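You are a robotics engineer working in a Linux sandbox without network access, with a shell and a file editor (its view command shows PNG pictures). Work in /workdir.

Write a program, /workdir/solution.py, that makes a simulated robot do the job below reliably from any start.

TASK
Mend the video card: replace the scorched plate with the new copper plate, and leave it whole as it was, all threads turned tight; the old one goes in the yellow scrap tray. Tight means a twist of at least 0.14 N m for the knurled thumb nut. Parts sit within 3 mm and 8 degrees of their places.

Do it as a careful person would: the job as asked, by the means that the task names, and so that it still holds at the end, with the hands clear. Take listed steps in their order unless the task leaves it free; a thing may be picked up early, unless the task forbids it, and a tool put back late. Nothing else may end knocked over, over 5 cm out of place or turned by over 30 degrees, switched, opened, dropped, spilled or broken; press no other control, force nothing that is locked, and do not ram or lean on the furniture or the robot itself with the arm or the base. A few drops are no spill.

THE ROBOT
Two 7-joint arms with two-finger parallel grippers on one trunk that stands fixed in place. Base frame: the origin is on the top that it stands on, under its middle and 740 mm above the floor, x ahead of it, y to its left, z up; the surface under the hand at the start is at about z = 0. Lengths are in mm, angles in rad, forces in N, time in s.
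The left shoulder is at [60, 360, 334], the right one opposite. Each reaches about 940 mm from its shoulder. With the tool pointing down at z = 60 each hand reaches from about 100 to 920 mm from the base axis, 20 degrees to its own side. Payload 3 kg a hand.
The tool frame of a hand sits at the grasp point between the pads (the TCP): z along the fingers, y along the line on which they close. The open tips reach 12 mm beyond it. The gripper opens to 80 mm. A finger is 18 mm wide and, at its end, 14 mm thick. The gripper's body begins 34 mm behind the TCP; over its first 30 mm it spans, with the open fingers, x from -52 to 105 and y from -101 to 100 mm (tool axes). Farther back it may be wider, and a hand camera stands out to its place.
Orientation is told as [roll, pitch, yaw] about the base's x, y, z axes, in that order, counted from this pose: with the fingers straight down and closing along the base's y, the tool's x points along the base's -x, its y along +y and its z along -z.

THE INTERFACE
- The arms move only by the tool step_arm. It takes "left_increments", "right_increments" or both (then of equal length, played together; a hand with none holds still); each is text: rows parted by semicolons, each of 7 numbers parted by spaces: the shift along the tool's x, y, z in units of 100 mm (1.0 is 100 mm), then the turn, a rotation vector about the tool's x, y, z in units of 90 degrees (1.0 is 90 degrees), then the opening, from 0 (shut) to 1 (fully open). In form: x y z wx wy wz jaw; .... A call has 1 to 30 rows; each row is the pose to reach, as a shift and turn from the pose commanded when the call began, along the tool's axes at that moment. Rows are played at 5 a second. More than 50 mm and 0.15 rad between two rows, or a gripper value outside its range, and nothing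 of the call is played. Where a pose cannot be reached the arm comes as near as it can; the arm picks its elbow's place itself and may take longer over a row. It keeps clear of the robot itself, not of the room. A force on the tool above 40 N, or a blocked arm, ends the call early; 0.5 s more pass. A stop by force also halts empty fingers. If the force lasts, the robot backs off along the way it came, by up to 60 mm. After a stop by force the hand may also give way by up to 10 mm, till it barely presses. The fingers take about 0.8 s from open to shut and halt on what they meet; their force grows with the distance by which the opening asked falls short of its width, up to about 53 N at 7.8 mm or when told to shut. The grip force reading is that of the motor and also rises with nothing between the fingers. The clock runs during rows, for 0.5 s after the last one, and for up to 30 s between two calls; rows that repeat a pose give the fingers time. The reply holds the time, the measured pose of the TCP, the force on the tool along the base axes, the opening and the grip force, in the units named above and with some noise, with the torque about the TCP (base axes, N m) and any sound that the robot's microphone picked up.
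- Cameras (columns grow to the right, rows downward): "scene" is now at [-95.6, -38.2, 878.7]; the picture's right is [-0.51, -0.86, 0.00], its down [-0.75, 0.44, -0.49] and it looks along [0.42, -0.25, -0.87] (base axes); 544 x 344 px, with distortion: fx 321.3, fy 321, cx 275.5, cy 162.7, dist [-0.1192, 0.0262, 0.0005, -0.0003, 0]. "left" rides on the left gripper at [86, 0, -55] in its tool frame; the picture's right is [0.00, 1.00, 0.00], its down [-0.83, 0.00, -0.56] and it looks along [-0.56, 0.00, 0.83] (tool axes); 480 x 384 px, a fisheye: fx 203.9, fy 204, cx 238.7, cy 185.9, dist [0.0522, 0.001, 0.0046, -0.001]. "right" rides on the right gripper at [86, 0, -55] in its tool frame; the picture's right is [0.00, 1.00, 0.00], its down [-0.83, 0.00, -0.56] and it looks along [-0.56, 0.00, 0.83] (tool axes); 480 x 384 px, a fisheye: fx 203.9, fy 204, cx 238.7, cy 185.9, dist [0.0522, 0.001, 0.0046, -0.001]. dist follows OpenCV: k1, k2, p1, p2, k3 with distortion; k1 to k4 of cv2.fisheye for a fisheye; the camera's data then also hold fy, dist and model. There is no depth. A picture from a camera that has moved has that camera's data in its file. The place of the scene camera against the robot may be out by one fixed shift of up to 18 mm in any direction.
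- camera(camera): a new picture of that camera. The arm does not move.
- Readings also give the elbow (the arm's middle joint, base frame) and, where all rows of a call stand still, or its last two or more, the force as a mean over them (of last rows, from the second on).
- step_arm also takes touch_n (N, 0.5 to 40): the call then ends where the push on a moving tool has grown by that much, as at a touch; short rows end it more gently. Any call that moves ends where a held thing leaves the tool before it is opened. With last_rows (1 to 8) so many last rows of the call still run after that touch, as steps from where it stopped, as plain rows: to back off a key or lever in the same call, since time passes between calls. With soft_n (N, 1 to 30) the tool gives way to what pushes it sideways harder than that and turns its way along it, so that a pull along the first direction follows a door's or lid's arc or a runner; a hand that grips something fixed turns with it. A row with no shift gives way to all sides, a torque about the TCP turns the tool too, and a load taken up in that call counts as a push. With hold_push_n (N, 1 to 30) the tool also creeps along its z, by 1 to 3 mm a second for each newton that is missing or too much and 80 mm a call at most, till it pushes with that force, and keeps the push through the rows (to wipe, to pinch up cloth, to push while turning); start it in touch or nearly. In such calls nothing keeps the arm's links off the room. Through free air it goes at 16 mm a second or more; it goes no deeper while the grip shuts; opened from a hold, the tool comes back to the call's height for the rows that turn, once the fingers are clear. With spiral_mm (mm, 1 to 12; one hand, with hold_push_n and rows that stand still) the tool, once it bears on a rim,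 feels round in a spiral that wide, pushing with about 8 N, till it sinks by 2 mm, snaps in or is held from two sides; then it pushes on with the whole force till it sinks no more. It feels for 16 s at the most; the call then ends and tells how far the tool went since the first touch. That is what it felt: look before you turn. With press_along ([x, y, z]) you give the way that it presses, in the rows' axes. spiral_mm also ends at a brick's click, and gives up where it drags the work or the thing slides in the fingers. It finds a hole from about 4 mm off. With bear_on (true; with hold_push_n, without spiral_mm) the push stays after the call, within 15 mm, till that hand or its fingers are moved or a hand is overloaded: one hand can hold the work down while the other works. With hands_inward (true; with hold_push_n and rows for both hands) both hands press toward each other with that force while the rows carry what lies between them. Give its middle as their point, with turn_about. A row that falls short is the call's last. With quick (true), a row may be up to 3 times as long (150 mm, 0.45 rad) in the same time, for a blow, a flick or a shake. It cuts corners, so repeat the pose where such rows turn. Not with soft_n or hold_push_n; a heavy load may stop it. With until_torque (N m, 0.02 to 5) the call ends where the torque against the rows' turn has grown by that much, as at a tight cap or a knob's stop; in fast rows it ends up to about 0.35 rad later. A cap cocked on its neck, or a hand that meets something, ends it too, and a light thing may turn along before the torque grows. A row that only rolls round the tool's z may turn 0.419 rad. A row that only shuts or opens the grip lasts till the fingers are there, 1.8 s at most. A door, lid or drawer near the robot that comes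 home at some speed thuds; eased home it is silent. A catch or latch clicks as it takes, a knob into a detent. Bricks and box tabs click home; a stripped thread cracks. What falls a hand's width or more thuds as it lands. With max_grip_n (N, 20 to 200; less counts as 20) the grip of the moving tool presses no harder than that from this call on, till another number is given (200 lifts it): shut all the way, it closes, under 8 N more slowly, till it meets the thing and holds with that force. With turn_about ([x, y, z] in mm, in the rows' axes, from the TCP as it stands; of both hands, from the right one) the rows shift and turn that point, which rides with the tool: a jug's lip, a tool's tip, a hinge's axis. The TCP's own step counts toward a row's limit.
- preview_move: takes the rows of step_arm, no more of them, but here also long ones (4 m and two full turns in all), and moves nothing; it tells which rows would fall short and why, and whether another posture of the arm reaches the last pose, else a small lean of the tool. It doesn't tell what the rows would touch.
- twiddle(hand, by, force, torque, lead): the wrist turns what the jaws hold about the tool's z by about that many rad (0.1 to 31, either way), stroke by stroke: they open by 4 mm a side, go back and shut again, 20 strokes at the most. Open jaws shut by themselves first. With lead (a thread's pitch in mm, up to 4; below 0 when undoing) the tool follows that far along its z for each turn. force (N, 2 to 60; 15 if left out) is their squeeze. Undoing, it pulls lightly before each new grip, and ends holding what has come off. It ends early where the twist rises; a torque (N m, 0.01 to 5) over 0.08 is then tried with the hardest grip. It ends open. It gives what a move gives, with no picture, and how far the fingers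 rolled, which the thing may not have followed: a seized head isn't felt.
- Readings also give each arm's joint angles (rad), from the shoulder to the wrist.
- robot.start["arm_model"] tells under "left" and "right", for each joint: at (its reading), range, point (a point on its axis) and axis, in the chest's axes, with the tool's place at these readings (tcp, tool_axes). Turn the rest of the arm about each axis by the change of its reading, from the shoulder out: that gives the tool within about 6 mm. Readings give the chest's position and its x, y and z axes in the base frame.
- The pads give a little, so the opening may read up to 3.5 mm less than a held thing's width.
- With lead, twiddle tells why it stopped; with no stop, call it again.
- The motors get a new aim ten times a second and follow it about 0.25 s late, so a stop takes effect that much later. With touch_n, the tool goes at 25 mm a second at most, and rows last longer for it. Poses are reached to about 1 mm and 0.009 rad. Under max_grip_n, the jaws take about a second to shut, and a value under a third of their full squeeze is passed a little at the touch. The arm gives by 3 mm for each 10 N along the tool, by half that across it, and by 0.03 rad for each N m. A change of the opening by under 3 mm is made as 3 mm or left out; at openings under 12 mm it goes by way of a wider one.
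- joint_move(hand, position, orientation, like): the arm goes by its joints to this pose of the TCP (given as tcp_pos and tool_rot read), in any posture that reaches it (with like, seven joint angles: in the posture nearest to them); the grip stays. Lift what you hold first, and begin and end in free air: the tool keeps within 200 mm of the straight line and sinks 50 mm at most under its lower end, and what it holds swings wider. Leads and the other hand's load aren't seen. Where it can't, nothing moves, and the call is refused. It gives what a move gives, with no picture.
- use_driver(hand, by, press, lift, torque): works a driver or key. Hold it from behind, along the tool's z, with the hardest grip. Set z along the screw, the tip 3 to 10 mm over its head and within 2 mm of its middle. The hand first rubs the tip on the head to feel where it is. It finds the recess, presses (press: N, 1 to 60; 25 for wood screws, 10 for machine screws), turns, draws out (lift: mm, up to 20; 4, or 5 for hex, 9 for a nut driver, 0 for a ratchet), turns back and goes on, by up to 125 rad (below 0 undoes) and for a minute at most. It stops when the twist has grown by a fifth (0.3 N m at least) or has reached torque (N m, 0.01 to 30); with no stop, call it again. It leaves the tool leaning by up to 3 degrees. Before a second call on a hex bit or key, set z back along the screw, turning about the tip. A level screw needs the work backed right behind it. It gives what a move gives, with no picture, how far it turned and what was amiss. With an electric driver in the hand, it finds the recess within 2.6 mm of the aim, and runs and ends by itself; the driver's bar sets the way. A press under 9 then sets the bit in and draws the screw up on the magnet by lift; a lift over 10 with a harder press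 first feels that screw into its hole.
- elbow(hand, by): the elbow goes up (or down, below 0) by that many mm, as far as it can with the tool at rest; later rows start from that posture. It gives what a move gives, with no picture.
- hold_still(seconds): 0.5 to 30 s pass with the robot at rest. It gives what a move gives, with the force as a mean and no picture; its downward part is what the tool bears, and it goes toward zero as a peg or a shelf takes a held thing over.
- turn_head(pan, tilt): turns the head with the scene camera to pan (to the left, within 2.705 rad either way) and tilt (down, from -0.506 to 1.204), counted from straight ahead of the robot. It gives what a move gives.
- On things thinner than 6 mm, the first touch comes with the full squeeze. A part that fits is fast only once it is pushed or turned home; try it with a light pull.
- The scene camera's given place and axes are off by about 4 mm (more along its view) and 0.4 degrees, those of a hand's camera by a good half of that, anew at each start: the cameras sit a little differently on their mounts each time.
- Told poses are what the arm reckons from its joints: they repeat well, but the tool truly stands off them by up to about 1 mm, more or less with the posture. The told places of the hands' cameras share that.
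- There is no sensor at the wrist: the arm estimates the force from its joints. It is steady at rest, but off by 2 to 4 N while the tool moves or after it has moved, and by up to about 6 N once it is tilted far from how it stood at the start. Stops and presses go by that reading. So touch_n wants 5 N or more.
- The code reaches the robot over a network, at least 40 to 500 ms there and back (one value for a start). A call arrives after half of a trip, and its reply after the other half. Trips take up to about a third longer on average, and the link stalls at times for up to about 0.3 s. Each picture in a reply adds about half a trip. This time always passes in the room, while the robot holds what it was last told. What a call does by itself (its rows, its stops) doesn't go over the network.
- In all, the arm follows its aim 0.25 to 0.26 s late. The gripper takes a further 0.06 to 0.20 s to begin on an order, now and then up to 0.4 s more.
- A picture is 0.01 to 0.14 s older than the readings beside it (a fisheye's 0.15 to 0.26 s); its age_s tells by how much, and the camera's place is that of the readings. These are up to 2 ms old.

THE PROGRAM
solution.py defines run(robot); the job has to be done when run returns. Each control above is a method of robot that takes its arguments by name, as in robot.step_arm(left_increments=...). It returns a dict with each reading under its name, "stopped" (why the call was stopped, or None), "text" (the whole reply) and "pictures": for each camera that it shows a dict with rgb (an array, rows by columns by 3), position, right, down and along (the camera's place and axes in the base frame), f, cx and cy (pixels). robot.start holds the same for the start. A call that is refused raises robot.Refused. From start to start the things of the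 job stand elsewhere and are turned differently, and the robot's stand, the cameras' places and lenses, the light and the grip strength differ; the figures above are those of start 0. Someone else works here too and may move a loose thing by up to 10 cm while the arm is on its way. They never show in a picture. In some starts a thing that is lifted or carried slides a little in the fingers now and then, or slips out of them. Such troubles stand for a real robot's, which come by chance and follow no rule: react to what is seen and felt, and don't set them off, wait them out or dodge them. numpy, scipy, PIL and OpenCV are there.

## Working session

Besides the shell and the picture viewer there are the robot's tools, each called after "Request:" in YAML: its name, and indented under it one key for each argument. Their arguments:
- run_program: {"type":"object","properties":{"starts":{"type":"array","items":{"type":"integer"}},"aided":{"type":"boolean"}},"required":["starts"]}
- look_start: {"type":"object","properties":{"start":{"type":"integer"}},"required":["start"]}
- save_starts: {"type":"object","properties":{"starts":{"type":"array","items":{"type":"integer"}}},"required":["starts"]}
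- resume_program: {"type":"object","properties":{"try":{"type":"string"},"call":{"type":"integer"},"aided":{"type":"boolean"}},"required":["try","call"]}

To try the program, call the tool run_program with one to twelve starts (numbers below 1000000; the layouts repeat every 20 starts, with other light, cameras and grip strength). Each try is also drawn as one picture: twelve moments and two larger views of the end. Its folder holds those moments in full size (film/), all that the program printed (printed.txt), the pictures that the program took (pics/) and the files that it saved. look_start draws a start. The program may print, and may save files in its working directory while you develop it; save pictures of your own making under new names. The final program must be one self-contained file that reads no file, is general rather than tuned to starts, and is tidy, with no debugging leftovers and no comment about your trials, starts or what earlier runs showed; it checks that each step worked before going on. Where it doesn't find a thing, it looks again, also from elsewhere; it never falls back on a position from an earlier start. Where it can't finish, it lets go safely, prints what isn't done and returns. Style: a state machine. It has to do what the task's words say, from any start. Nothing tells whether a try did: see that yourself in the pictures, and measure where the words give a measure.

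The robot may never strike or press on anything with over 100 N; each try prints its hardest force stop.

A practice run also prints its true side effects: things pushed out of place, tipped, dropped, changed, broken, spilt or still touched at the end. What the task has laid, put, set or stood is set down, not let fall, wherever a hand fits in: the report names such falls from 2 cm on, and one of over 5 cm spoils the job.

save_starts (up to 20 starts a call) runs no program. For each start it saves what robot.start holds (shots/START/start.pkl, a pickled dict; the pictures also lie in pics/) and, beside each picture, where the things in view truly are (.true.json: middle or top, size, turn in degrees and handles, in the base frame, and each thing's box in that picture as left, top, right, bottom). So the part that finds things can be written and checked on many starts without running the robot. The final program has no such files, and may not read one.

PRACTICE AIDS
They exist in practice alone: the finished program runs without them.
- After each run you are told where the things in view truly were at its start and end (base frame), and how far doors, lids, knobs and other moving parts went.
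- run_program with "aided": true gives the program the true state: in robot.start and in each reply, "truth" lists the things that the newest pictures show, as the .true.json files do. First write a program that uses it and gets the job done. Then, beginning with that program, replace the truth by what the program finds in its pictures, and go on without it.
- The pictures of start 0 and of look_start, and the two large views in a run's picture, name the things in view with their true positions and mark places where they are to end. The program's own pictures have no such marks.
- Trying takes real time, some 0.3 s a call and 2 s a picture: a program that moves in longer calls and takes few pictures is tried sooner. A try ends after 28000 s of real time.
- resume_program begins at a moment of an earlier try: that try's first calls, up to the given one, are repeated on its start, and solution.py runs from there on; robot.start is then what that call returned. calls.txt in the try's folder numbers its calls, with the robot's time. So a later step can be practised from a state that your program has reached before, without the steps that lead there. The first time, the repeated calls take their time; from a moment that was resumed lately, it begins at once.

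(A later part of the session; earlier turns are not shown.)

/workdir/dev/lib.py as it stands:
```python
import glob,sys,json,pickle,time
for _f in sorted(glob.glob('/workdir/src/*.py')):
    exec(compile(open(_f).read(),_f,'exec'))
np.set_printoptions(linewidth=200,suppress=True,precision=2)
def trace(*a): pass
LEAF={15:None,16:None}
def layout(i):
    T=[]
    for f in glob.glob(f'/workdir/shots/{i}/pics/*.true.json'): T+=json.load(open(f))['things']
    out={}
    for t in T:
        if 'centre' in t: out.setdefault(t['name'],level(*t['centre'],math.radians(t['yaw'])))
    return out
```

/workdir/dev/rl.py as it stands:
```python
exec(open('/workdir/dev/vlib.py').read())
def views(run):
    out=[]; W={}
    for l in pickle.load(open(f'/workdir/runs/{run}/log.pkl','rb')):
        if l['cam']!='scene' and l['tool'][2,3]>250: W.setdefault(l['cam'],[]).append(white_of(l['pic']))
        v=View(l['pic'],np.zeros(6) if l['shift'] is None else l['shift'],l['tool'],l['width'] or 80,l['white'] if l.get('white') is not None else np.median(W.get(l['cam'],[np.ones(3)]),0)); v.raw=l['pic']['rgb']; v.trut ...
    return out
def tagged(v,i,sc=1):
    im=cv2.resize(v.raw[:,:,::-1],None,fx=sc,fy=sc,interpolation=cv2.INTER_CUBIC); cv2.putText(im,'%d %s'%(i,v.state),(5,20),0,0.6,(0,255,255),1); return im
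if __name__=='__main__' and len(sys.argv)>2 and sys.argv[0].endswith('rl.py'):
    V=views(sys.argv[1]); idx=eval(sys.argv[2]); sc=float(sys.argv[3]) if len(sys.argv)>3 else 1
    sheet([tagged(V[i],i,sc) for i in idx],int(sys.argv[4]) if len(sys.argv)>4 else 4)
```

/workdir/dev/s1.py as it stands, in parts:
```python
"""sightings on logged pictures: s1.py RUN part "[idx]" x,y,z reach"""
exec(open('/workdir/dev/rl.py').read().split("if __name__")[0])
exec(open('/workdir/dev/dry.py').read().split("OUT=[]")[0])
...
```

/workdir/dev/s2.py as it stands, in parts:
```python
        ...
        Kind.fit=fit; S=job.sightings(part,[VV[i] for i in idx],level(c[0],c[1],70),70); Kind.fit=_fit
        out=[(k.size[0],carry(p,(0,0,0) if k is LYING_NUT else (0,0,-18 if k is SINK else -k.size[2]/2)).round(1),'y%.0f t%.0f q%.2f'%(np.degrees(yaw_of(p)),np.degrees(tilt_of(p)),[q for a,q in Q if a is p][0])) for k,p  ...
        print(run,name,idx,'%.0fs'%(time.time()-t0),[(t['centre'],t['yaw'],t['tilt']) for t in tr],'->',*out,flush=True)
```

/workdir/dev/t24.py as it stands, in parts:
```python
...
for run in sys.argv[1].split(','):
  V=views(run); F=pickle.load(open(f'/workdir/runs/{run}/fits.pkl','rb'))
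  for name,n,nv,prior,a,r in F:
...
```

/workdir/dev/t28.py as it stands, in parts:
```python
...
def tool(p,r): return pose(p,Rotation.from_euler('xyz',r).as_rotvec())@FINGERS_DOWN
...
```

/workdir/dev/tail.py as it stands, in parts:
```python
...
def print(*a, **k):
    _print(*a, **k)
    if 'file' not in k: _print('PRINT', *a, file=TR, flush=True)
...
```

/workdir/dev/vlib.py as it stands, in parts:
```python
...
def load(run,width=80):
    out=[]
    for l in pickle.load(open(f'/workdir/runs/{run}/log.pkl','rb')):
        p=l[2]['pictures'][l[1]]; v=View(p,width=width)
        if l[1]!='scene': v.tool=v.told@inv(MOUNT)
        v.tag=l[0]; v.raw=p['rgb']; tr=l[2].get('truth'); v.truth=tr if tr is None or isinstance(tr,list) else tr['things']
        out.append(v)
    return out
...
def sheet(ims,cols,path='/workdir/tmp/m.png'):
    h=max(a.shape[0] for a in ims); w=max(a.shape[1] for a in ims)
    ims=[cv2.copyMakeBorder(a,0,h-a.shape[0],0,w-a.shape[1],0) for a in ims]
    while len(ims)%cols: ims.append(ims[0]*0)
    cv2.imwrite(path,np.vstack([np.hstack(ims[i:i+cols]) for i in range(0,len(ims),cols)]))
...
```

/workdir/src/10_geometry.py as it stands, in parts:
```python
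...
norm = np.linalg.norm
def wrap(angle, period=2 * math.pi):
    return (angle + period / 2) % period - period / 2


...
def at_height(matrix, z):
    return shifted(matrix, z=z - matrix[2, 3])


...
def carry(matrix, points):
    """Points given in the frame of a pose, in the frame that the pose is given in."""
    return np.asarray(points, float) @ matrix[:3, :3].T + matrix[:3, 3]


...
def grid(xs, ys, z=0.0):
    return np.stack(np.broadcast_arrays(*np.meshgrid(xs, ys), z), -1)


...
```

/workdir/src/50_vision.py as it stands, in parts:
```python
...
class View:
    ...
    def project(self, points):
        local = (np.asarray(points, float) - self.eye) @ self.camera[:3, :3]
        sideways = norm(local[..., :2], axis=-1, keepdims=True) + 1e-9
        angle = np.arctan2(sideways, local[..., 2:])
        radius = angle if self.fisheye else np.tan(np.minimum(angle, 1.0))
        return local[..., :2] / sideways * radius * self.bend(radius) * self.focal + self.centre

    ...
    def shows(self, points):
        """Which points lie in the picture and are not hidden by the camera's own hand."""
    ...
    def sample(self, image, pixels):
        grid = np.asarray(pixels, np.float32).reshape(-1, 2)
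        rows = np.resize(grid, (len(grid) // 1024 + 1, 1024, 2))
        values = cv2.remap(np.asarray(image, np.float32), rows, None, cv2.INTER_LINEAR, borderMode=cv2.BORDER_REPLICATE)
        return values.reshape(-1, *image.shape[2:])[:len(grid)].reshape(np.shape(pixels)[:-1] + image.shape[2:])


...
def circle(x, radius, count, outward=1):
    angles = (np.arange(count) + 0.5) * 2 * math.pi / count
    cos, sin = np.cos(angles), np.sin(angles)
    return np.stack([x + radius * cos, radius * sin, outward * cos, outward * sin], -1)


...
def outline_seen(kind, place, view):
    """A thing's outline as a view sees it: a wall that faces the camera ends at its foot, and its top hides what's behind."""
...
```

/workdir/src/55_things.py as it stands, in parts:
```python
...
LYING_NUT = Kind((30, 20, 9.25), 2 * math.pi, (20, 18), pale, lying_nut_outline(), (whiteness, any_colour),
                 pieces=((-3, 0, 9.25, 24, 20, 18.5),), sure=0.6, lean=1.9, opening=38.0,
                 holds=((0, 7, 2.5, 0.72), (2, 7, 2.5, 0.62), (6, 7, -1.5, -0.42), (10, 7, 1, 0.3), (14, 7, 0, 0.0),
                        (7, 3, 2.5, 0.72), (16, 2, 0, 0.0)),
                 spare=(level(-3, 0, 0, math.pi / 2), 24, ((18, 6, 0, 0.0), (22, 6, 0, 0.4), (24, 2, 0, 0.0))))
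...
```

```bash
cd /workdir; for r in 102 104 109 113 116; do echo "#### $r"; python3 dev/tr.py 032_start$r; done
```

```text
#### 102

1 SURVEY None r t0
55 UNDO_NUT first r t69 N[246.8 -366.1 76.0]q0.78 p8(245,-367,88 y-75 t0) N[246.4 -367.6 100.5]q1.00 slide1.02
128 PARK_NUT first r t299 !practice drop at row 15 of 21 !the first nut slipped out of the fingers.
135 RECOVER first r t318 p9(246,-598,17 y-75 t0)
446 PARK_NUT first r t344 N[248.5 -598.8 29.3]q0.97 p14(246,-598,50 y-75 t1) N[247.7 -598.5 61.5]q0.95 slide0.66 p15(247,-671,12 y-45 t0) N[249.3 -671.0 24.0]q1.00
470 SET_NUT first r t407 N[249.6 -671.5 24.0]q0.91 !the first nut slipped out of the fingers.
486 RECOVER first r t437 p17(248,-671,12 y-50 t0)
797 SET_NUT first r t468 N[250.6 -671.8 24.0]q0.97 p22(249,-671,51 y-51 t0) N[252.3 -672.3 62.6]q0.95 slide0.57 !practice drop at row 17 of 21 !the first nut slipped out of the fingers.
819 RECOVER first r t524 p23(248,-393,17 y-106 t13)
1093 SET_NUT first r t560 N[250.2 -396.5 29.5]q0.62 p27(248,-393,88 y-105 t9) N[251.6 -396.4 100.1]q0.40 slideinf !the first nut slid in the fingers.
1118 RECOVER first r t624 p28(352,-439,12 y-134 t0) N[353.9 -439.7 24.0]q1.00
1127 SET_NUT first r t638 N[353.4 -439.9 24.0]q1.00 p30(354,-440,49 y-142 t1) N[354.8 -441.7 61.0]q0.89 slide1.32 p31(247,-366,88 y-173 t0) N[247.5 -368.2 99.7]q0.95 slide0.71 insert True 1.90 p32(245,-366,68 y-173 t0) N[247.5 -367.0 81.0]q0.78
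1164 TIGHTEN_NUT first r t694 N[248.0 -366.7 81.0]q0.78 !The first nut is tight with 0.29 N m. !cycle done 1 !The card is mended.
#### 104

1 SURVEY None r t0
57 UNDO_NUT first l t63 N[198.2 132.5 76.0]q1.00 p10(197,134,89 y-127 t0) N[197.8 133.5 101.2]q0.84 slide0.21
94 PARK_NUT first l t158 !practice drop at row 10 of 23 !the first nut slipped out of the fingers.
101 RECOVER first l t169
417 PARK_NUT first l t201 N[321.2 234.2 76.0]q1.00 p16(322,235,99 y161 t0) N[321.6 233.9 111.0]q0.89 slide0.14 p17(429,322,12 y175 t0) N[429.1 321.0 24.0]q1.00
438 SET_NUT first l t252 N[429.1 322.4 24.0]q1.00 p19(429,323,49 y174 t0) N[429.3 322.1 61.2]q0.84 slide0.21 !practice drop at row 18 of 23 !the first nut slipped out of the fingers.
465 RECOVER first l t291
781 SET_NUT first l t316 N[241.7 165.9 76.0]q1.00 p25(241,166,84 y178 t0) N[241.8 166.1 97.2]q1.00 slide1.27 p26(199,133,89 y-167 t0) N[198.9 132.8 102.0]q0.95 slide1.52 insert True -0.60 p27(197,134,68 y-166 t0) N[197.9 133.3 81.0]q1.00
811 TIGHTEN_NUT first l t375 N[198.1 132.8 81.0]q0.97 !The first nut is tight with 0.40 N m. !cycle done 1
871 UNDO_NUT second l t527 N[320.2 254.9 76.0]q1.00 p30(319,255,88 y-48 t0) N[320.5 255.0 101.7]q0.95 slide2.34
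906 PARK_NUT second l t619 !practice drop at row 6 of 11 !the second nut slipped out of the fingers.
911 RECOVER second l t623 p31(396,301,12 y-79 t0)
1115 SET_NUT second l t644 N[396.1 300.5 24.0]q1.00 p36(396,301,50 y-78 t0) N[396.8 299.9 61.5]q0.90 slide0.35 !practice drop at row 1 of 9 !the second nut slipped out of the fingers.
1132 RECOVER second l t687 p37(388,294,12 y-72 t0)
1422 SET_NUT second l t707 N[388.8 294.5 24.0]q1.00 p42(389,294,50 y-69 t0) N[389.1 294.4 62.0]q0.95 slide0.51 p43(319,256,88 y-54 t0) N[319.9 255.3 100.6]q0.85 slide0.59 insert True 1.10 p44(319,255,68 y-52 t0) N[319.6 254.9 81.0]q1.00
1453 TIGHTEN_NUT second l t765 N[319.9 254.8 81.0]q0.66 !The second nut is tight with 0.38 N m. !cycle done 2
1501 UNDO_NUT first l t880 N[198.1 133.1 76.0]q1.00 p47(197,134,88 y53 t0) N[197.7 132.6 100.7]q0.79 slide0.43
1540 PARK_NUT first l t986 !practice drop at row 19 of 24 !the first nut slipped out of the fingers.
1545 RECOVER first l t993 p48(406,304,12 y12 t0)
1786 SET_NUT first l t1016 N[406.3 303.6 24.0]q1.00 p53(406,303,50 y12 t0) N[406.8 303.3 62.4]q0.90 slide0.16 !practice drop at row 17 of 22 !the first nut slipped out of the fingers.
1806 RECOVER first l t1066 p54(241,153,59 y-3 t62)
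2135 SET_NUT first l t1085 L[243.0 151.4 61.5]q0.86 p59(240,153,78 y-2 t63) L[243.0 151.0 81.3]q0.42 slideinf !the first nut slid in the fingers.
2152 RECOVER first l t1130 p60(449,345,9 y15 t90) L[449.9 341.8 9.2]q1.00
2161 SET_NUT first l t1144 L[449.8 342.0 9.2]q0.83 p62(449,346,48 y15 t90) L[449.8 342.8 48.0]q1.00 slide0.72 p63(198,133,118 y-142 t0) L[198.2 132.9 121.5]q1.00 slide0.53 insert True 0.27 p64(197,134,68 y-142 t0)
2504 TIGHTEN_NUT first l t1203 N[198.1 133.1 81.0]q1.00 !The first nut is tight with 0.31 N m. !cycle done 3 !The card is mended.
#### 109

1 SURVEY None r t0
50 UNDO_NUT first l t62 N[197.5 132.8 76.0]q1.00 p10(198,134,89 y-30 t0) N[197.8 133.4 102.0]q1.00 slide2.05
82 PARK_NUT first l t152 !practice drop at row 5 of 22 !the first nut slipped out of the fingers.
89 RECOVER first l t162 p11(221,179,61 y-50 t109)
401 PARK_NUT first l t189 noplan noplan !the arm found no way.
405 RECOVER first l t189
733 PARK_NUT first r t330 L[218.9 177.9 58.9]q0.79 p28(221,179,81 y-50 t108) L[218.6 177.6 78.7]q0.57 slideinf p29(211,5,9 y15 t90) L[210.8 2.7 9.2]q0.91
757 SET_NUT first r t360 L[210.9 2.2 9.2]q0.83 p31(210,6,47 y15 t90) L[210.8 2.9 47.2]q0.92 slide0.17 p32(197,133,93 y-97 t0) L[197.3 133.9 96.4]q1.00 slide0.04 insert True -0.12 p33(197,134,68 y-96 t0)
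1100 TIGHTEN_NUT first r t433 N[196.7 133.7 81.0]q1.00 !The first nut is tight with 0.33 N m. !cycle done 1
1152 UNDO_NUT second r t592 N[317.9 254.9 76.0]q1.00 p39(319,255,89 y-37 t0) N[319.0 255.3 101.2]q0.84 slide0.55
1187 PARK_NUT second r t682 !practice drop at row 14 of 23 !the second nut slipped out of the fingers.
1192 RECOVER second r t687 p40(237,61,12 y-48 t0)
1428 SET_NUT second r t708 N[236.4 60.7 24.0]q1.00 p45(237,61,50 y-49 t0) N[236.2 60.5 62.4]q0.95 slide0.11 !practice drop at row 13 of 19 !the second nut slipped out of the fingers.
1445 RECOVER second r t755 p46(288,229,61 y83 t112)
1787 SET_NUT second r t776 noplan noplan !the arm found no way.
1791 RECOVER second r t776
2120 SET_NUT second l t861 L[286.9 229.9 60.0]q0.53 !the second nut is not where it was.
2137 RECOVER second l t885
2434 SET_NUT second l t913 noplan noplan !the arm found no way.
2438 RECOVER second l t913
2754 SET_NUT second r t1009 noplan noplan !the arm found no way.
2758 RECOVER second r t1009 L[286.1 229.2 60.7]q0.95 p68(287,228,84 y86 t112) L[286.1 229.3 82.7]q0.58 slideinf p69(217,3,9 y15 t90) L[216.0 5.3 9.2]q0.93
3098 SET_NUT second r t1098 L[215.7 5.8 9.2]q0.97 p71(216,3,47 y15 t90) L[215.4 5.2 48.7]q0.92 slide1.57 p72(319,255,94 y7 t0) L[318.8 255.2 97.0]q0.92 slide0.85 insert True -0.75 p73(319,255,68 y7 t0)
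3408 TIGHTEN_NUT second r t1158 N[318.4 254.4 80.2]q0.84 !The second nut is tight with 0.27 N m. !cycle done 2 !The card is mended.
#### 113

1 SURVEY None r t0
63 UNDO_NUT first r t74 N[243.9 -464.9 76.0]q1.00 p10(245,-466,89 y-75 t0) N[243.6 -465.6 101.5]q0.84 slide0.95
127 PARK_NUT first r t212 !practice drop at row 5 of 15 !the first nut slipped out of the fingers.
134 RECOVER first r t228 p11(231,-525,9 y-128 t90)
449 SET_NUT first r t252 noplan noplan !the arm found no way.
453 RECOVER first r t252 L[227.2 -521.3 12.0]q0.89 p20(231,-523,76 y-128 t90) L[227.1 -521.5 76.7]q1.00 slide2.10 p21(247,-638,9 y-150 t90) L[244.7 -635.5 9.2]q0.94
792 SET_NUT first r t368 L[250.9 -642.4 9.2]q0.47 !the first nut is not where it was.
802 RECOVER first r t380
1079 SET_NUT first r t403 L[247.2 -636.1 11.9]q0.80 p28(248,-638,45 y-153 t90) L[246.9 -635.5 46.9]q0.60 slide0.45 !the first nut slipped out of the fingers.
1100 RECOVER first r t456 p29(241,-530,9 y-158 t90)
1414 SET_NUT first r t478 noplan noplan !the arm found no way.
1418 RECOVER first r t478
1729 SET_NUT first r t527 noplan noplan !the arm found no way.
1733 RECOVER first r t527 L[238.4 -525.4 12.5]q0.78 p42(242,-530,55 y-157 t90) L[238.8 -525.8 55.0]q0.83 slide3.09 p43(264,-576,9 y-120 t90) L[261.4 -573.9 9.2]q0.94
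2072 SET_NUT first r t641 L[264.2 -574.6 9.2]q0.68 p45(265,-574,50 y-120 t90) L[263.9 -574.3 50.5]q0.58 slideinf !the first nut slid in the fingers. p46(260,-574,9 y-120 t90) L[257.5 -571.6 9.2]q0.82 !Not done: put the thumb nuts back; turn the thumb nuts tight; check the card.
#### 116

1 SURVEY None r t0
51 UNDO_NUT first r t53 N[156.3 -61.3 76.0]q1.00 FORCE@61 FORCE@63 FORCE@69 p10(157,-63,89 y60 t0) N[156.4 -62.4 101.5]q1.00 slide0.83
121 PARK_NUT first r t257 !practice drop at row 13 of 21 !the first nut slipped out of the fingers.
128 RECOVER first r t276 p11(346,-82,12 y40 t0)
365 SET_NUT first r t292 N[346.1 -79.7 24.0]q1.00 p16(346,-82,51 y39 t0) N[345.9 -80.3 63.5]q0.90 slide0.72 !practice drop at row 7 of 15 !the first nut slipped out of the fingers.
386 RECOVER first r t341 p17(224,-70,12 y-9 t0)
700 SET_NUT first r t363 N[223.0 -68.0 24.0]q1.00 p22(224,-69,76 y-8 t1) N[223.6 -67.0 88.1]q1.00 slide1.20 p23(157,-62,89 y8 t1) N[156.2 -60.1 101.4]q0.80 slide0.55 insert True 0.30 p24(156,-63,68 y7 t0) N[156.1 -61.4 81.0]q1.00
731 TIGHTEN_NUT first r t426 N[156.1 -61.3 81.0]q0.84 !The first nut is tight with 0.25 N m. !cycle done 1
833 UNDO_NUT second r t709 noplan !the arm found no way.
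837 RECOVER second r t711
1134 UNDO_NUT second l t856 N[35.2 -185.3 76.0]q0.91 p39(35,-184,88 y52 t0) N[35.2 -184.2 101.4]q0.83 slide1.18
1248 PARK_NUT second l t1044 !practice drop at row 0 of 26 !the second nut slipped out of the fingers.
1253 RECOVER second l t1047 p40(35,-185,68 y49 t0)
1558 UNDO_NUT second l t1056 N[35.5 -185.2 81.0]q0.91 p43(35,-185,88 y55 t0) N[35.7 -185.0 101.4]q0.79 slide0.58
1572 PARK_NUT second l t1090 p44(413,-16,12 y41 t0) N[414.5 -15.7 24.0]q1.00
1581 SET_NUT second l t1105 N[414.8 -16.2 24.0]q1.00 p46(413,-16,50 y36 t0) N[413.5 -14.3 63.5]q0.84 slide2.38 !practice drop at row 2 of 26 !the second nut slipped out of the fingers.
1598 RECOVER second l t1119 p47(386,-27,12 y37 t0)
1870 SET_NUT second l t1137 N[387.8 -28.1 24.0]q1.00 p52(387,-27,50 y37 t0) N[387.9 -27.2 62.9]q0.86 slide0.76 p53(34,-182,88 y22 t0) N[34.7 -181.7 101.2]q0.85 slide1.46 insert True -0.50 p54(35,-185,68 y22 t0) N[35.5 -185.0 81.0]q0.91
1897 TIGHTEN_NUT second l t1199 N[35.4 -184.8 81.0]q0.97 !The second nut is tight with 0.23 N m. !cycle done 2
```

```bash
cd /workdir; cat dev/vlib.py | head -30; cat > dev/ly.py <<'EOF'
exec(open('/workdir/dev/rl.py').read().split("if __name__")[0])
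def true_lying(v,near=None):
    out=[]
    for t in v.truth:
        if 'nut' in t['name'] and t['tilt']>45:
            out.append((np.array(t['centre'],float),math.radians(t['yaw']),math.radians(t['tilt'])))
    return out
def crop(v,c,draw=(),half=42,size=300):
    p=v.project(c); r=half*v.focal[0]/norm(c-v.eye)*0.55
    M=np.array([[size/2/r,0,size/2-p[0]*size/2/r],[0,size/2/r,size/2-p[1]*size/2/r]])
    im=cv2.warpAffine(v.raw[:,:,::-1].copy(),M,(size,size),flags=cv2.INTER_CUBIC)
    for pts,col in draw:
        for q in v.project(pts)@M[:,:2].T+M[:,2]: cv2.circle(im,tuple(int(x) for x in q.round()),1,col,-1)
    return im
if __name__=='__main__' and sys.argv[0].endswith('ly.py'):
    ims=[]
    for a in sys.argv[1:]:
        run,idx=a.split(':'); run='032_start'+run if len(run)<4 else run; V=views(run); F=pickle.load(open(f'/workdir/runs/{run}/fits.pkl','rb'))
        for i in map(int,idx.split(',')):
            v=V[i]; f=[f for f in F if f[1]==i+1 and f[2]==1 and f[0]=='LYING_NUT']; T=true_lying(v)
            d=[(carry(f[0][5][0],outline_seen(LYING_NUT,f[0][5][0],v)[0]),(0,0,255))] if f else []
            im=crop(v,T[0][0],d); cv2.putText(im,'%s:%d %s'%(run[-3:],i,'q%.2f'%f[0][5][1] if f else ''),(3,14),0,0.5,(0,255,255),1); ims.append(im)
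    sheet(ims,5)
EOF
python3 dev/ly.py 118:15,16,27 113:22,27,28,44,45 105:50,51 107:15 100:33,34,35 111:69
```

```text
exec(open('/workdir/dev/lib.py').read())
def mount():
    s=pickle.load(open('/workdir/shots/0/start.pkl','rb'))
    t=pose(s['right_tcp_pos'],Rotation.from_euler('xyz',s['right_tool_rot']).as_rotvec())@FINGERS_DOWN
    return inv(t)@View(s['pictures']['right']).told
MOUNT=mount()
def load(run,width=80):
    out=[]
    for l in pickle.load(open(f'/workdir/runs/{run}/log.pkl','rb')):
        p=l[2]['pictures'][l[1]]; v=View(p,width=width)
        if l[1]!='scene': v.tool=v.told@inv(MOUNT)
        v.tag=l[0]; v.raw=p['rgb']; tr=l[2].get('truth'); v.truth=tr if tr is None or isinstance(tr,list) else tr['things']
        out.append(v)
    return out
def draw(v,kind,place,sc=2,col=(0,255,0),im=None):
    if im is None: im=cv2.resize(v.raw[:,:,::-1],None,fx=sc,fy=sc,interpolation=cv2.INTER_CUBIC)
    pts,_=outline_seen(kind,place,v)
    for p in v.project(carry(place,pts)): cv2.circle(im,tuple(np.round(((p+0.5)*sc-0.5)*8).astype(int)),8,col,-1,cv2.LINE_AA,3)
    return im
def sheet(ims,cols,path='/workdir/tmp/m.png'):
    h=max(a.shape[0] for a in ims); w=max(a.shape[1] for a in ims)
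    ims=[cv2.copyMakeBorder(a,0,h-a.shape[0],0,w-a.shape[1],0) for a in ims]
    while len(ims)%cols: ims.append(ims[0]*0)
    cv2.imwrite(path,np.vstack([np.hstack(ims[i:i+cols]) for i in range(0,len(ims),cols)]))
def rep(m): return np.r_[m[:3,3],np.degrees(turn_of(m))].round(2)Traceback (most recent call last):
  File "/workdir/dev/ly.py", line 22, in <module>
    im=crop(v,T[0][0],d); cv2.putText(im,'%s:%d %s'%(run[-3:],i,'q%.2f'%f[0][5][1] if f else ''),(3,14),0,0.5,(0,255,255),1); ims.append(im)
              ~^^^
IndexError: list index out of range
```

View /workdir/tmp/m.png

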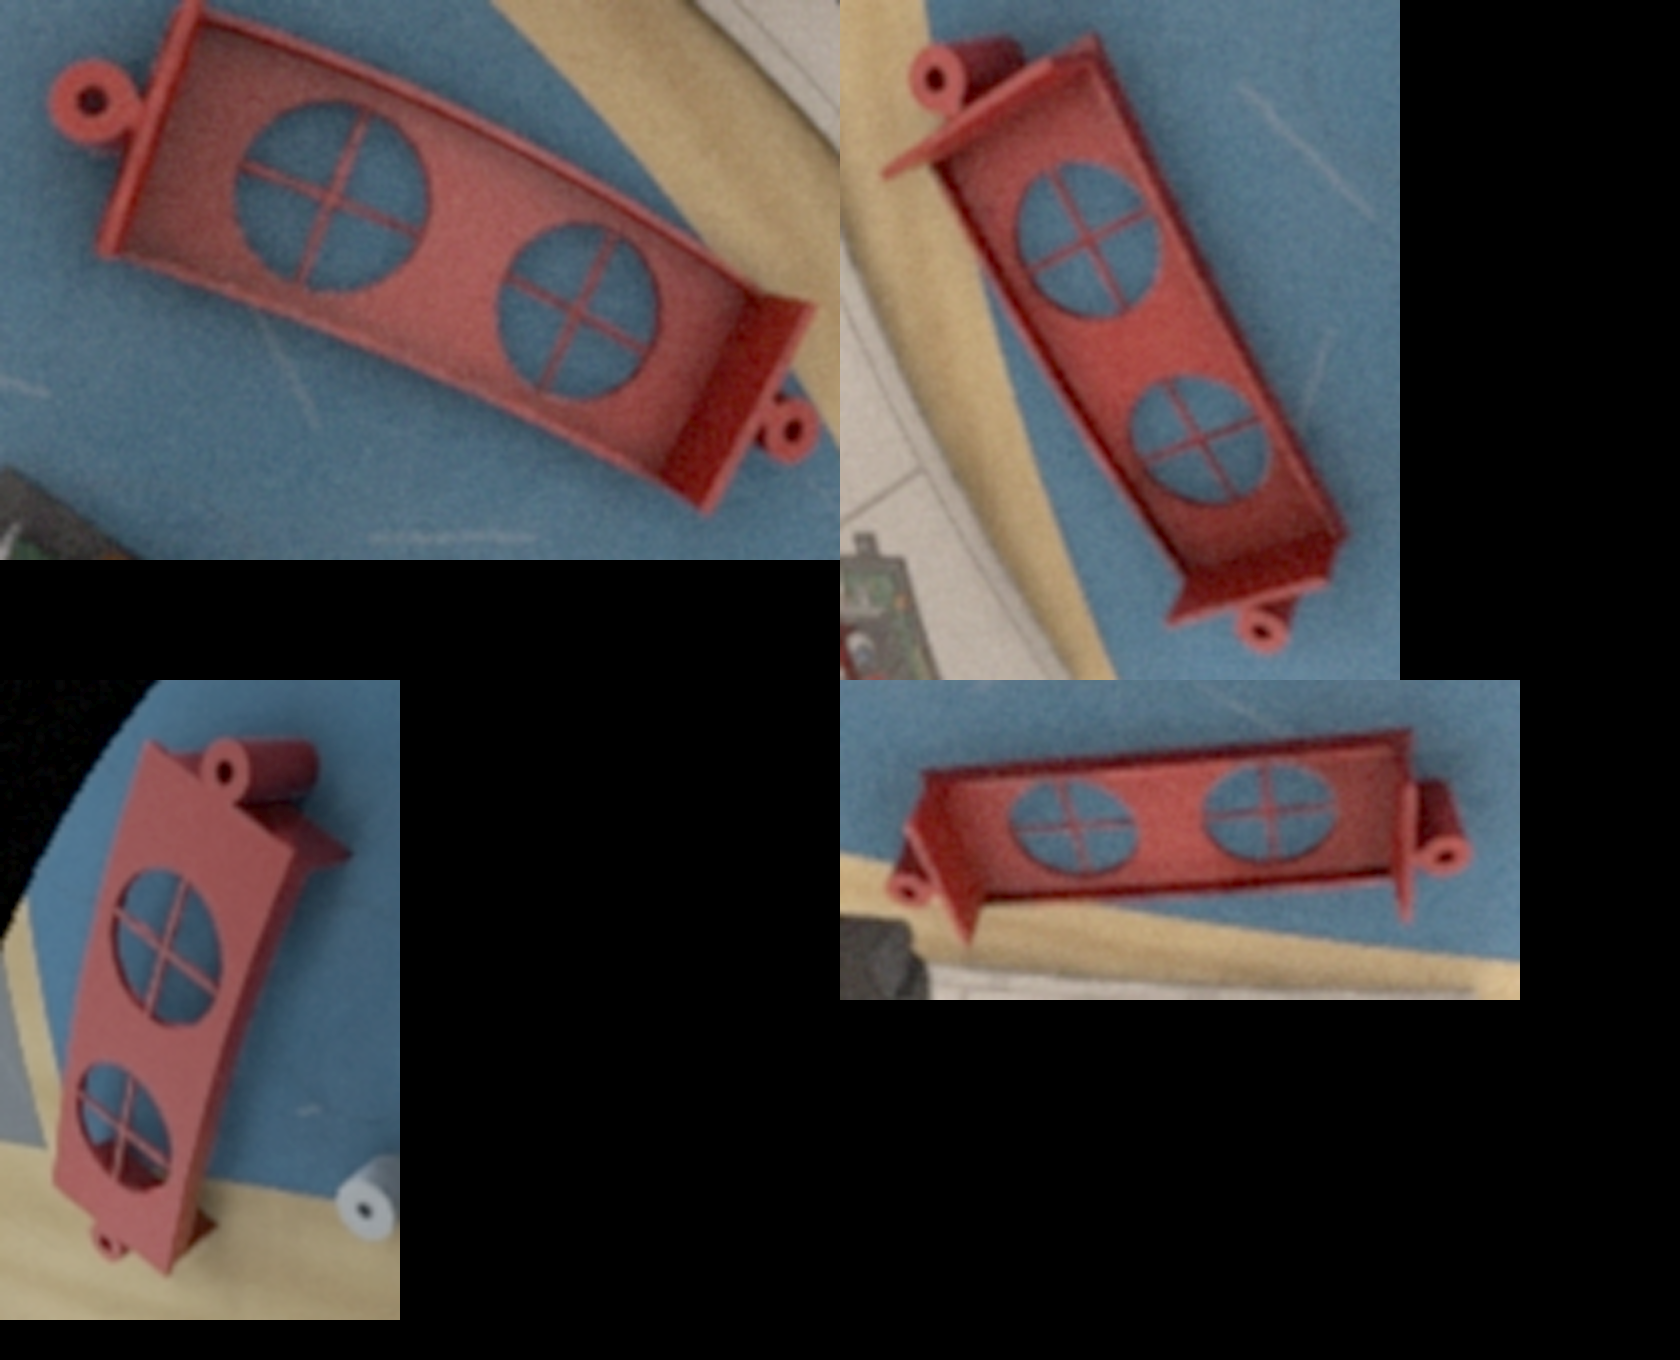

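```bash
cd /workdir; sed -i 's/im=crop(v,T\[0\]\[0\],d)/im=crop(v,T[0][0] if T else f[0][5][0][:3,3],d)/' dev/ly.py; python3 dev/ly.py 118:15,16,27 113:22,27,28,44,45 105:50,51 107:15 100:33,34,35 111:69 && echo ok
```

```text
ok
```

View /workdir/tmp/m.png

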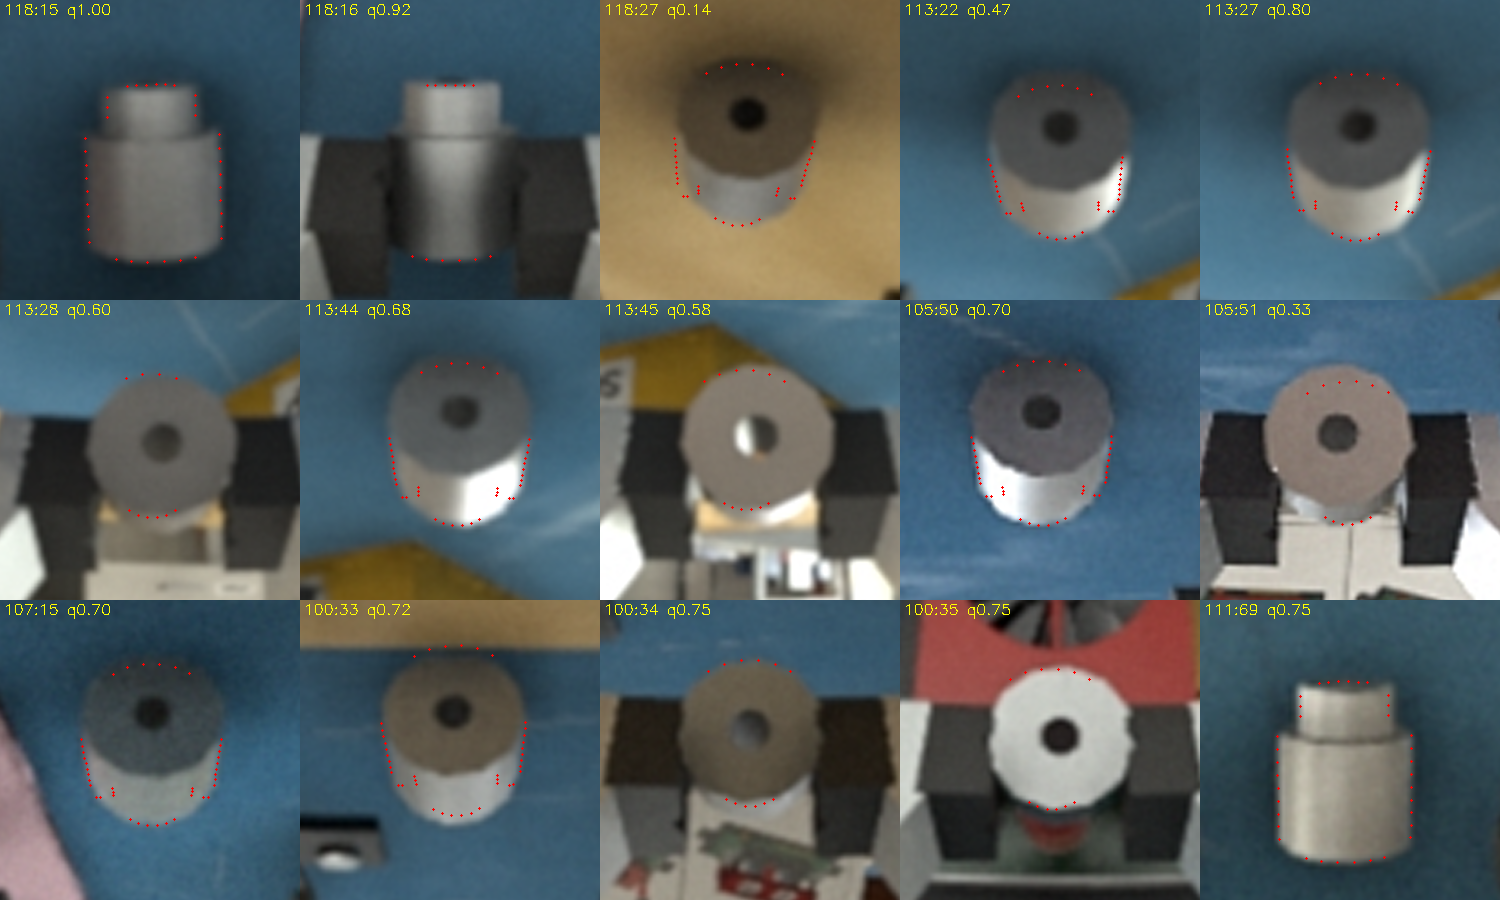

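```bash
cd /workdir; sed -n '51,72p' runs/032_start116/trace.txt | cut -c1-330; sed -n '86,89p' runs/032_start106/trace.txt | cut -c1-330; cat dev/ortho.py | head -20; python3 - <<'EOF'
import json,glob
for f in glob.glob('/workdir/shots/0/pics/*scene*.true.json')+glob.glob('/workdir/shots/7/pics/*left*.true.json'):
    T=json.load(open(f)); T=T if isinstance(T,list) else T['things']
    for t in T:
        if 'holder' in t['name'] or 'copper' in t['name']: print(t)
EOF
```

```text
== UNDO_NUT first nut right t53
  plans 163 2.9s [ 0.09 -0.62  1.4   2.92  1.41  0.76 -2.01] slack 11.3
   #41 t59 r joint_move  [159.7, -51.6, 117.1] [-0.235, -0.271, 1.974] F [-1.2, 1.5, 0.2] Mz -0.08 w 80.0 [ 0.12 -0.08  1.44  2.79  2.21 -0.04 -2.59] dev 0.05 
   #42 t60 r joint_move  [166.8, -20.5, 124.8] [-0.227, -0.351, 2.176] F [0.6, 0.6, -1.2] Mz 0.11 w 80.0 [ 0.1  -0.35  1.42  2.85  1.83  0.36 -2.33] dev 0.00 
   #43 t61 r joint_move  [156.1, -61.5, 114.4] [0.0, -0.197, 2.223] F [0.9, 1.0, 0.1] Mz -0.09 w 80.0 [ 0.11 -0.56  1.37  2.93  1.38  0.7  -2.  ] dev 0.06 
   #45 t63 r rows3  [156.2, -61.3, 112.0] [-0.002, -0.197, 2.223] F [0.5, 1.0, 0.6] Mz -0.08 w 38.3 [ 0.1  -0.55  1.39  2.92  1.39  0.68 -2.  ]  
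   #46 picture 9 nut [35.0, -185.0, 64.0] y45.0 t0; nut [156.0, -63.0, 64.0] y45.0 t0
  fit NUT 1 [156.35 -61.26  76.     0.     0.    44.99] q1.00 moved [ 0.1 -0.2 -0.   0.   0.  -0. ]
   #47 t64 r rows1  [156.1, -61.4, 99.5] [-0.002, -0.197, 2.223] F [1.4, 1.4, -0.4] Mz 0.06 w 38.3 [ 0.01 -0.5   1.48  2.91  1.44  0.63 -2.05]  
   #48 t66 r rows9 {'touch_n': 7} [156.3, -61.1, 69.6] [-0.002, -0.197, 2.223] F [-0.1, -0.1, -0.1] Mz -0.03 w 38.3 [-0.26 -0.46  1.77  2.86  1.58  0.57 -2.18]  
   #49 t67 r rows14 {'max_grip_n': 200} [155.3, -61.9, 69.4] [0.0, -0.199, 2.223] F [-1.7, -0.8, 2.6] Mz 0.04 w 19.8 [-0.25 -0.46  1.77  2.87  1.58  0.57 -2.18]  stops so far: 1, the hardest at 61 N | stopped in row 1 (right hand): the force on the tool passed its limit at 61 N (the readings are from after the stop); the command
   #50 t68 r rows3  [155.3, -61.9, 69.4] [0.0, -0.197, 2.223] F [-0.2, 0.6, 0.5] Mz -0.05 w 31.8 [-0.26 -0.46  1.77  2.87  1.58  0.57 -2.17]  stops so far: 1, the hardest at 61 N
   #51 t69 r rows14 {'max_grip_n': 200} [154.9, -61.0, 69.1] [0.002, -0.197, 2.223] F [0.7, 1.0, 0.5] Mz -0.07 w 19.8 [-0.26 -0.46  1.78  2.86  1.58  0.57 -2.17]  stops so far: 2, the hardest at 61 N | stopped in row 1 (right hand): the force on the tool passed its limit at 56 N (the readings are from after the stop); the comman
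   #52 t71 r rows3  [154.9, -61.0, 69.1] [0.002, -0.197, 2.223] F [0.6, 1.4, 0.6] Mz 0.01 w 31.8 [-0.26 -0.46  1.78  2.86  1.58  0.57 -2.17]  stops so far: 2, the hardest at 61 N
   #53 t74 r rows14 {'max_grip_n': 200} [155.2, -63.8, 69.1] [0.004, -0.201, -2.487] F [-1.2, -6.4, -0.7] Mz -0.1 w 19.8 [-0.37 -0.44  1.81  2.8   1.02  0.68 -3.31]  stops so far: 2, the hardest at 61 N
   #54 t78 r rows14  [155.1, -62.4, 69.7] [-0.002, -0.201, 2.225] F [0.7, 0.3, 0.5] Mz 0.0 w 31.8 [-0.25 -0.46  1.77  2.87  1.59  0.57 -2.18]  stops so far: 2, the hardest at 61 N
   #55 t82 r rows14 {'max_grip_n': 200} [155.5, -63.4, 70.2] [-0.002, -0.201, -2.485] F [-1.8, -3.5, 0.6] Mz -0.15 w 19.8 [-0.36 -0.44  1.8   2.8   1.02  0.68 -3.32]  stops so far: 2, the hardest at 61 N
   #56 t86 r rows14  [155.4, -63.1, 70.1] [0.002, -0.201, 2.22] F [0.7, 1.2, 0.6] Mz 0.0 w 31.8 [-0.25 -0.46  1.76  2.87  1.58  0.57 -2.18]  stops so far: 2, the hardest at 61 N
   #57 t88 r rows14 {'max_grip_n': 200} [156.0, -62.7, 70.3] [0.002, -0.201, 2.222] F [0.8, 1.0, 0.5] Mz 0.07 w 19.8 [-0.25 -0.46  1.76  2.87  1.58  0.57 -2.18]  stops so far: 3, the hardest at 61 N | stopped in row 1 (right hand): the force on the tool passed its limit at 45 N (the readings are from after the stop); the command
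   #58 t89 r rows3  [156.0, -62.7, 70.2] [0.002, -0.201, 2.222] F [0.6, 1.0, 0.2] Mz 0.05 w 32.4 [-0.25 -0.46  1.76  2.87  1.58  0.57 -2.18]  stops so far: 3, the hardest at 61 N
   #59 t92 r rows14 {'max_grip_n': 200} [156.0, -63.0, 70.4] [0.004, -0.199, -2.489] F [0.4, -1.0, -1.3] Mz -0.09 w 19.8 [-0.36 -0.44  1.8   2.8   1.02  0.68 -3.31]  stops so far: 3, the hardest at 61 N
   #60 t96 r rows14  [155.6, -62.9, 70.0] [-0.002, -0.197, 2.223] F [1.3, 0.8, -0.3] Mz -0.15 w 31.8 [-0.25 -0.46  1.77  2.87  1.58  0.57 -2.18]  stops so far: 3, the hardest at 61 N
  plans 12 1.0s [ 0.48  0.22  0.65  2.61  2.77 -0.38  1.34] slack 5.3
PRINT practice drop at row 0 of 11
   #71 t154 l rows3  [195.8, 123.7, 91.5] [-0.04, -0.005, 2.962] F [2.2, -0.3, -0.9] Mz 0.07 w 38.3 [ 0.47  0.28  0.72  2.58  2.65 -0.44  1.45]  stops so far: 1, the hardest at 48 N | stopped in row 3 (left hand): the force on the tool passed its limit at 48 N (the readings are from after the stop); the commanded pose is now the
PRINT Trouble at "take the thumb nuts off": the first nut slipped out of the fingers.
"""ortho.py RUN "[idx]" x,y,yaw z "u0,u1,v0,v1" scale cols: pictures laid on a level plane, in a frame."""
exec(open('/workdir/dev/rl.py').read().split("if __name__")[0])
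V=views(sys.argv[1]); x,y,yaw=eval(sys.argv[3]); F=level(x,y,0,math.radians(yaw)); z=float(sys.argv[4]); u0,u1,v0,v1=eval(sys.argv[5]); sc=float(sys.argv[6]); ims=[]
for i in eval(sys.argv[2]):
    v=V[i]; G=carry(F,grid(np.arange(u0,u1,1/sc),np.arange(v1,v0,-1/sc),z))
    im=cv2.remap(v.raw[:,:,::-1],v.project(G).astype(np.float32),None,cv2.INTER_CUBIC); im=(255*(im/255.)**0.7).astype(np.uint8)
    for u in range(int(math.ceil(u0/20))*20,u1,20): cv2.line(im,(int((u-u0)*sc),0),(int((u-u0)*sc),8),(0,255,255)); cv2.putText(im,str(u),(int((u-u0)*sc)-12,22),0,0.4,(0,255,255))
    for w in range(int(math.ceil(v0/20))*20,v1,20): cv2.line(im,(0,int((v1-w)*sc)),(8,int((v1-w)*sc)),(0,255,255)); cv2.putText(im,str(w),(10,int((v1-w)*sc)+4),0,0.4,(0,255,255))
    cv2.putText(im,'%d eye %s'%(i,carry(inv(F),v.eye).round()),(60,im.shape[0]-8),0,0.5,(255,255,255)); ims.append(im)
sheet(ims,int(sys.argv[7]))
{'name': 'copper plate', 'centre': [193.0, -496.0, 16.0], 'size': [40.0, 40.0, 6.0], 'yaw': -67.0, 'tilt': 0, 'foot_top_z': [13.0, 19.0]}
{'name': 'plate holder', 'centre': [209.0, -532.0, 7.0], 'size': [150.0, 70.0, 13.0], 'yaw': -67.0, 'tilt': 0, 'foot_top_z': [0.0, 13.0]}
{'name': 'copper plate', 'centre': [172.0, -136.0, 16.0], 'size': [40.0, 40.0, 6.0], 'yaw': -95.0, 'tilt': 0, 'foot_top_z': [13.0, 19.0]}
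```

```bash
cd /workdir; ls runs | tail -50 | tr '\n' ' '; grep -n "^== SEAT\|^== FIT_NEW\|picture" runs/029_start40/trace.txt 2>/dev/null | cut -c1-120 | head -5; python3 - <<'EOF'
exec(open('/workdir/dev/rl.py').read().split("if __name__")[0])
ims=[]
for s in (100,111,118,104,106,105,107,119,116,102,113,109):
    V=[v for v in views('032_start%d'%s) if v.tool is not None and v.tool[2,3]>300][:4]; P=at_height(layout(s%20)['copper plate'],5)
    pts=carry(P,grid(np.arange(35,108,6),np.arange(-28,29,7)))
    out=[]
    for v in V:
        m=v.shows(pts)
        if m.sum()>20: px=v.project(pts[m]); out.append([np.median(wrap(v.sample(v.hue,px),360)),np.median(v.sample(v.saturation,px)),np.median(v.sample(v.value,px))])
    print(s,np.round(out,2).tolist())
    v=max(V,key=lambda v:v.shows(pts).sum()); G=carry(P,grid(np.arange(-60,140,.66),np.arange(60,-60,-.66),0))
    ims.append(cv2.remap(v.raw[:,:,::-1],v.project(G).astype(np.float32),None,cv2.INTER_CUBIC))
sheet(ims,4)
EOF
```

```text
026_start36 026_start37 026_start38 026_start39 026_start47 027_start0 027_start1 027_start11 027_start13 027_start14 027_start17 027_start18 027_start2 028_start31 029_start40 029_start41 029_start44 029_start45 029_start51 029_start53 029_start54 029_start56 029_start57 029_start58 029_start59 030_start15 031_start0 031_start1 031_start12 031_start19 031_start2 031_start3 031_start4 031_start5 031_start66 031_start7 031_start78 031_start8 032_start100 032_start102 032_start104 032_start105 032_start106 032_start107 032_start109 032_start111 032_start113 032_start116 032_start118 032_start119 3:   #2 picture 0 
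14:   #13 picture 1 
17:   #16 picture 2 
21:   #20 picture 3 
24:   #23 picture 4 
100 [[-17.440000534057617, 0.1899999976158142, 1.2899999618530273], [-17.8700008392334, 0.1899999976158142, 1.2899999618530273], [-18.649999618530273, 0.1899999976158142, 1.2699999809265137]]
111 [[-22.030000686645508, 0.20000000298023224, 1.2799999713897705], [-21.729999542236328, 0.1899999976158142, 1.2100000381469727], [-17.770000457763672, 0.20000000298023224, 1.1799999475479126]]
118 [[-23.610000610351562, 0.18000000715255737, 1.2200000286102295], [-23.329999923706055, 0.1899999976158142, 1.1399999856948853], [-21.489999771118164, 0.1899999976158142, 1.149999976158142]]
104 [[-37.09000015258789, 0.17000000178813934, 1.2599999904632568], [-27.040000915527344, 0.18000000715255737, 1.3799999952316284], [-33.68000030517578, 0.17000000178813934, 1.2200000286102295]]
106 [[-27.5, 0.18000000715255737, 1.1200000047683716], [-24.280000686645508, 0.1899999976158142, 1.2400000095367432], [-28.030000686645508, 0.18000000715255737, 1.1799999475479126]]
105 [[-16.010000228881836, 0.1899999976158142, 1.2999999523162842], [-18.959999084472656, 0.1899999976158142, 1.2699999809265137], [-16.329999923706055, 0.2199999988079071, 1.25], [-16.34000015258789, 0.20000000298023224, 1.2799999713897705]]
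107 [[-22.469999313354492, 0.1899999976158142, 1.190000057220459], [-24.1200008392334, 0.1899999976158142, 1.2100000381469727], [-20.829999923706055, 0.20999999344348907, 1.2100000381469727], [-19.3700008392334, 0.20000000298023224, 1.1100000143051147]]
119 [[-22.450000762939453, 0.18000000715255737, 1.3700000047683716], [-27.440000534057617, 0.18000000715255737, 1.3899999856948853], [-33.81999969482422, 0.17000000178813934, 1.2699999809265137], [-27.170000076293945, 0.18000000715255737, 1.1799999475479126]]
116 [[-13.569999694824219, 0.20999999344348907, 1.100000023841858], [-9.899999618530273, 0.2199999988079071, 1.190000057220459], [-13.479999542236328, 0.20999999344348907, 1.1699999570846558]]
102 [[-23.56999969482422, 0.1899999976158142, 1.340000033378601], [-22.579999923706055, 0.20000000298023224, 1.350000023841858]]
113 [[-19.489999771118164, 0.20000000298023224, 1.2999999523162842], [-16.360000610351562, 0.2199999988079071, 1.2100000381469727]]
109 [[-18.84000015258789, 0.2199999988079071, 1.409999966621399], [-24.709999084472656, 0.20000000298023224, 1.340000033378601], [-29.920000076293945, 0.1899999976158142, 1.2300000190734863], [-21.68000030517578, 0.2199999988079071, 1.2999999523162842]]
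```

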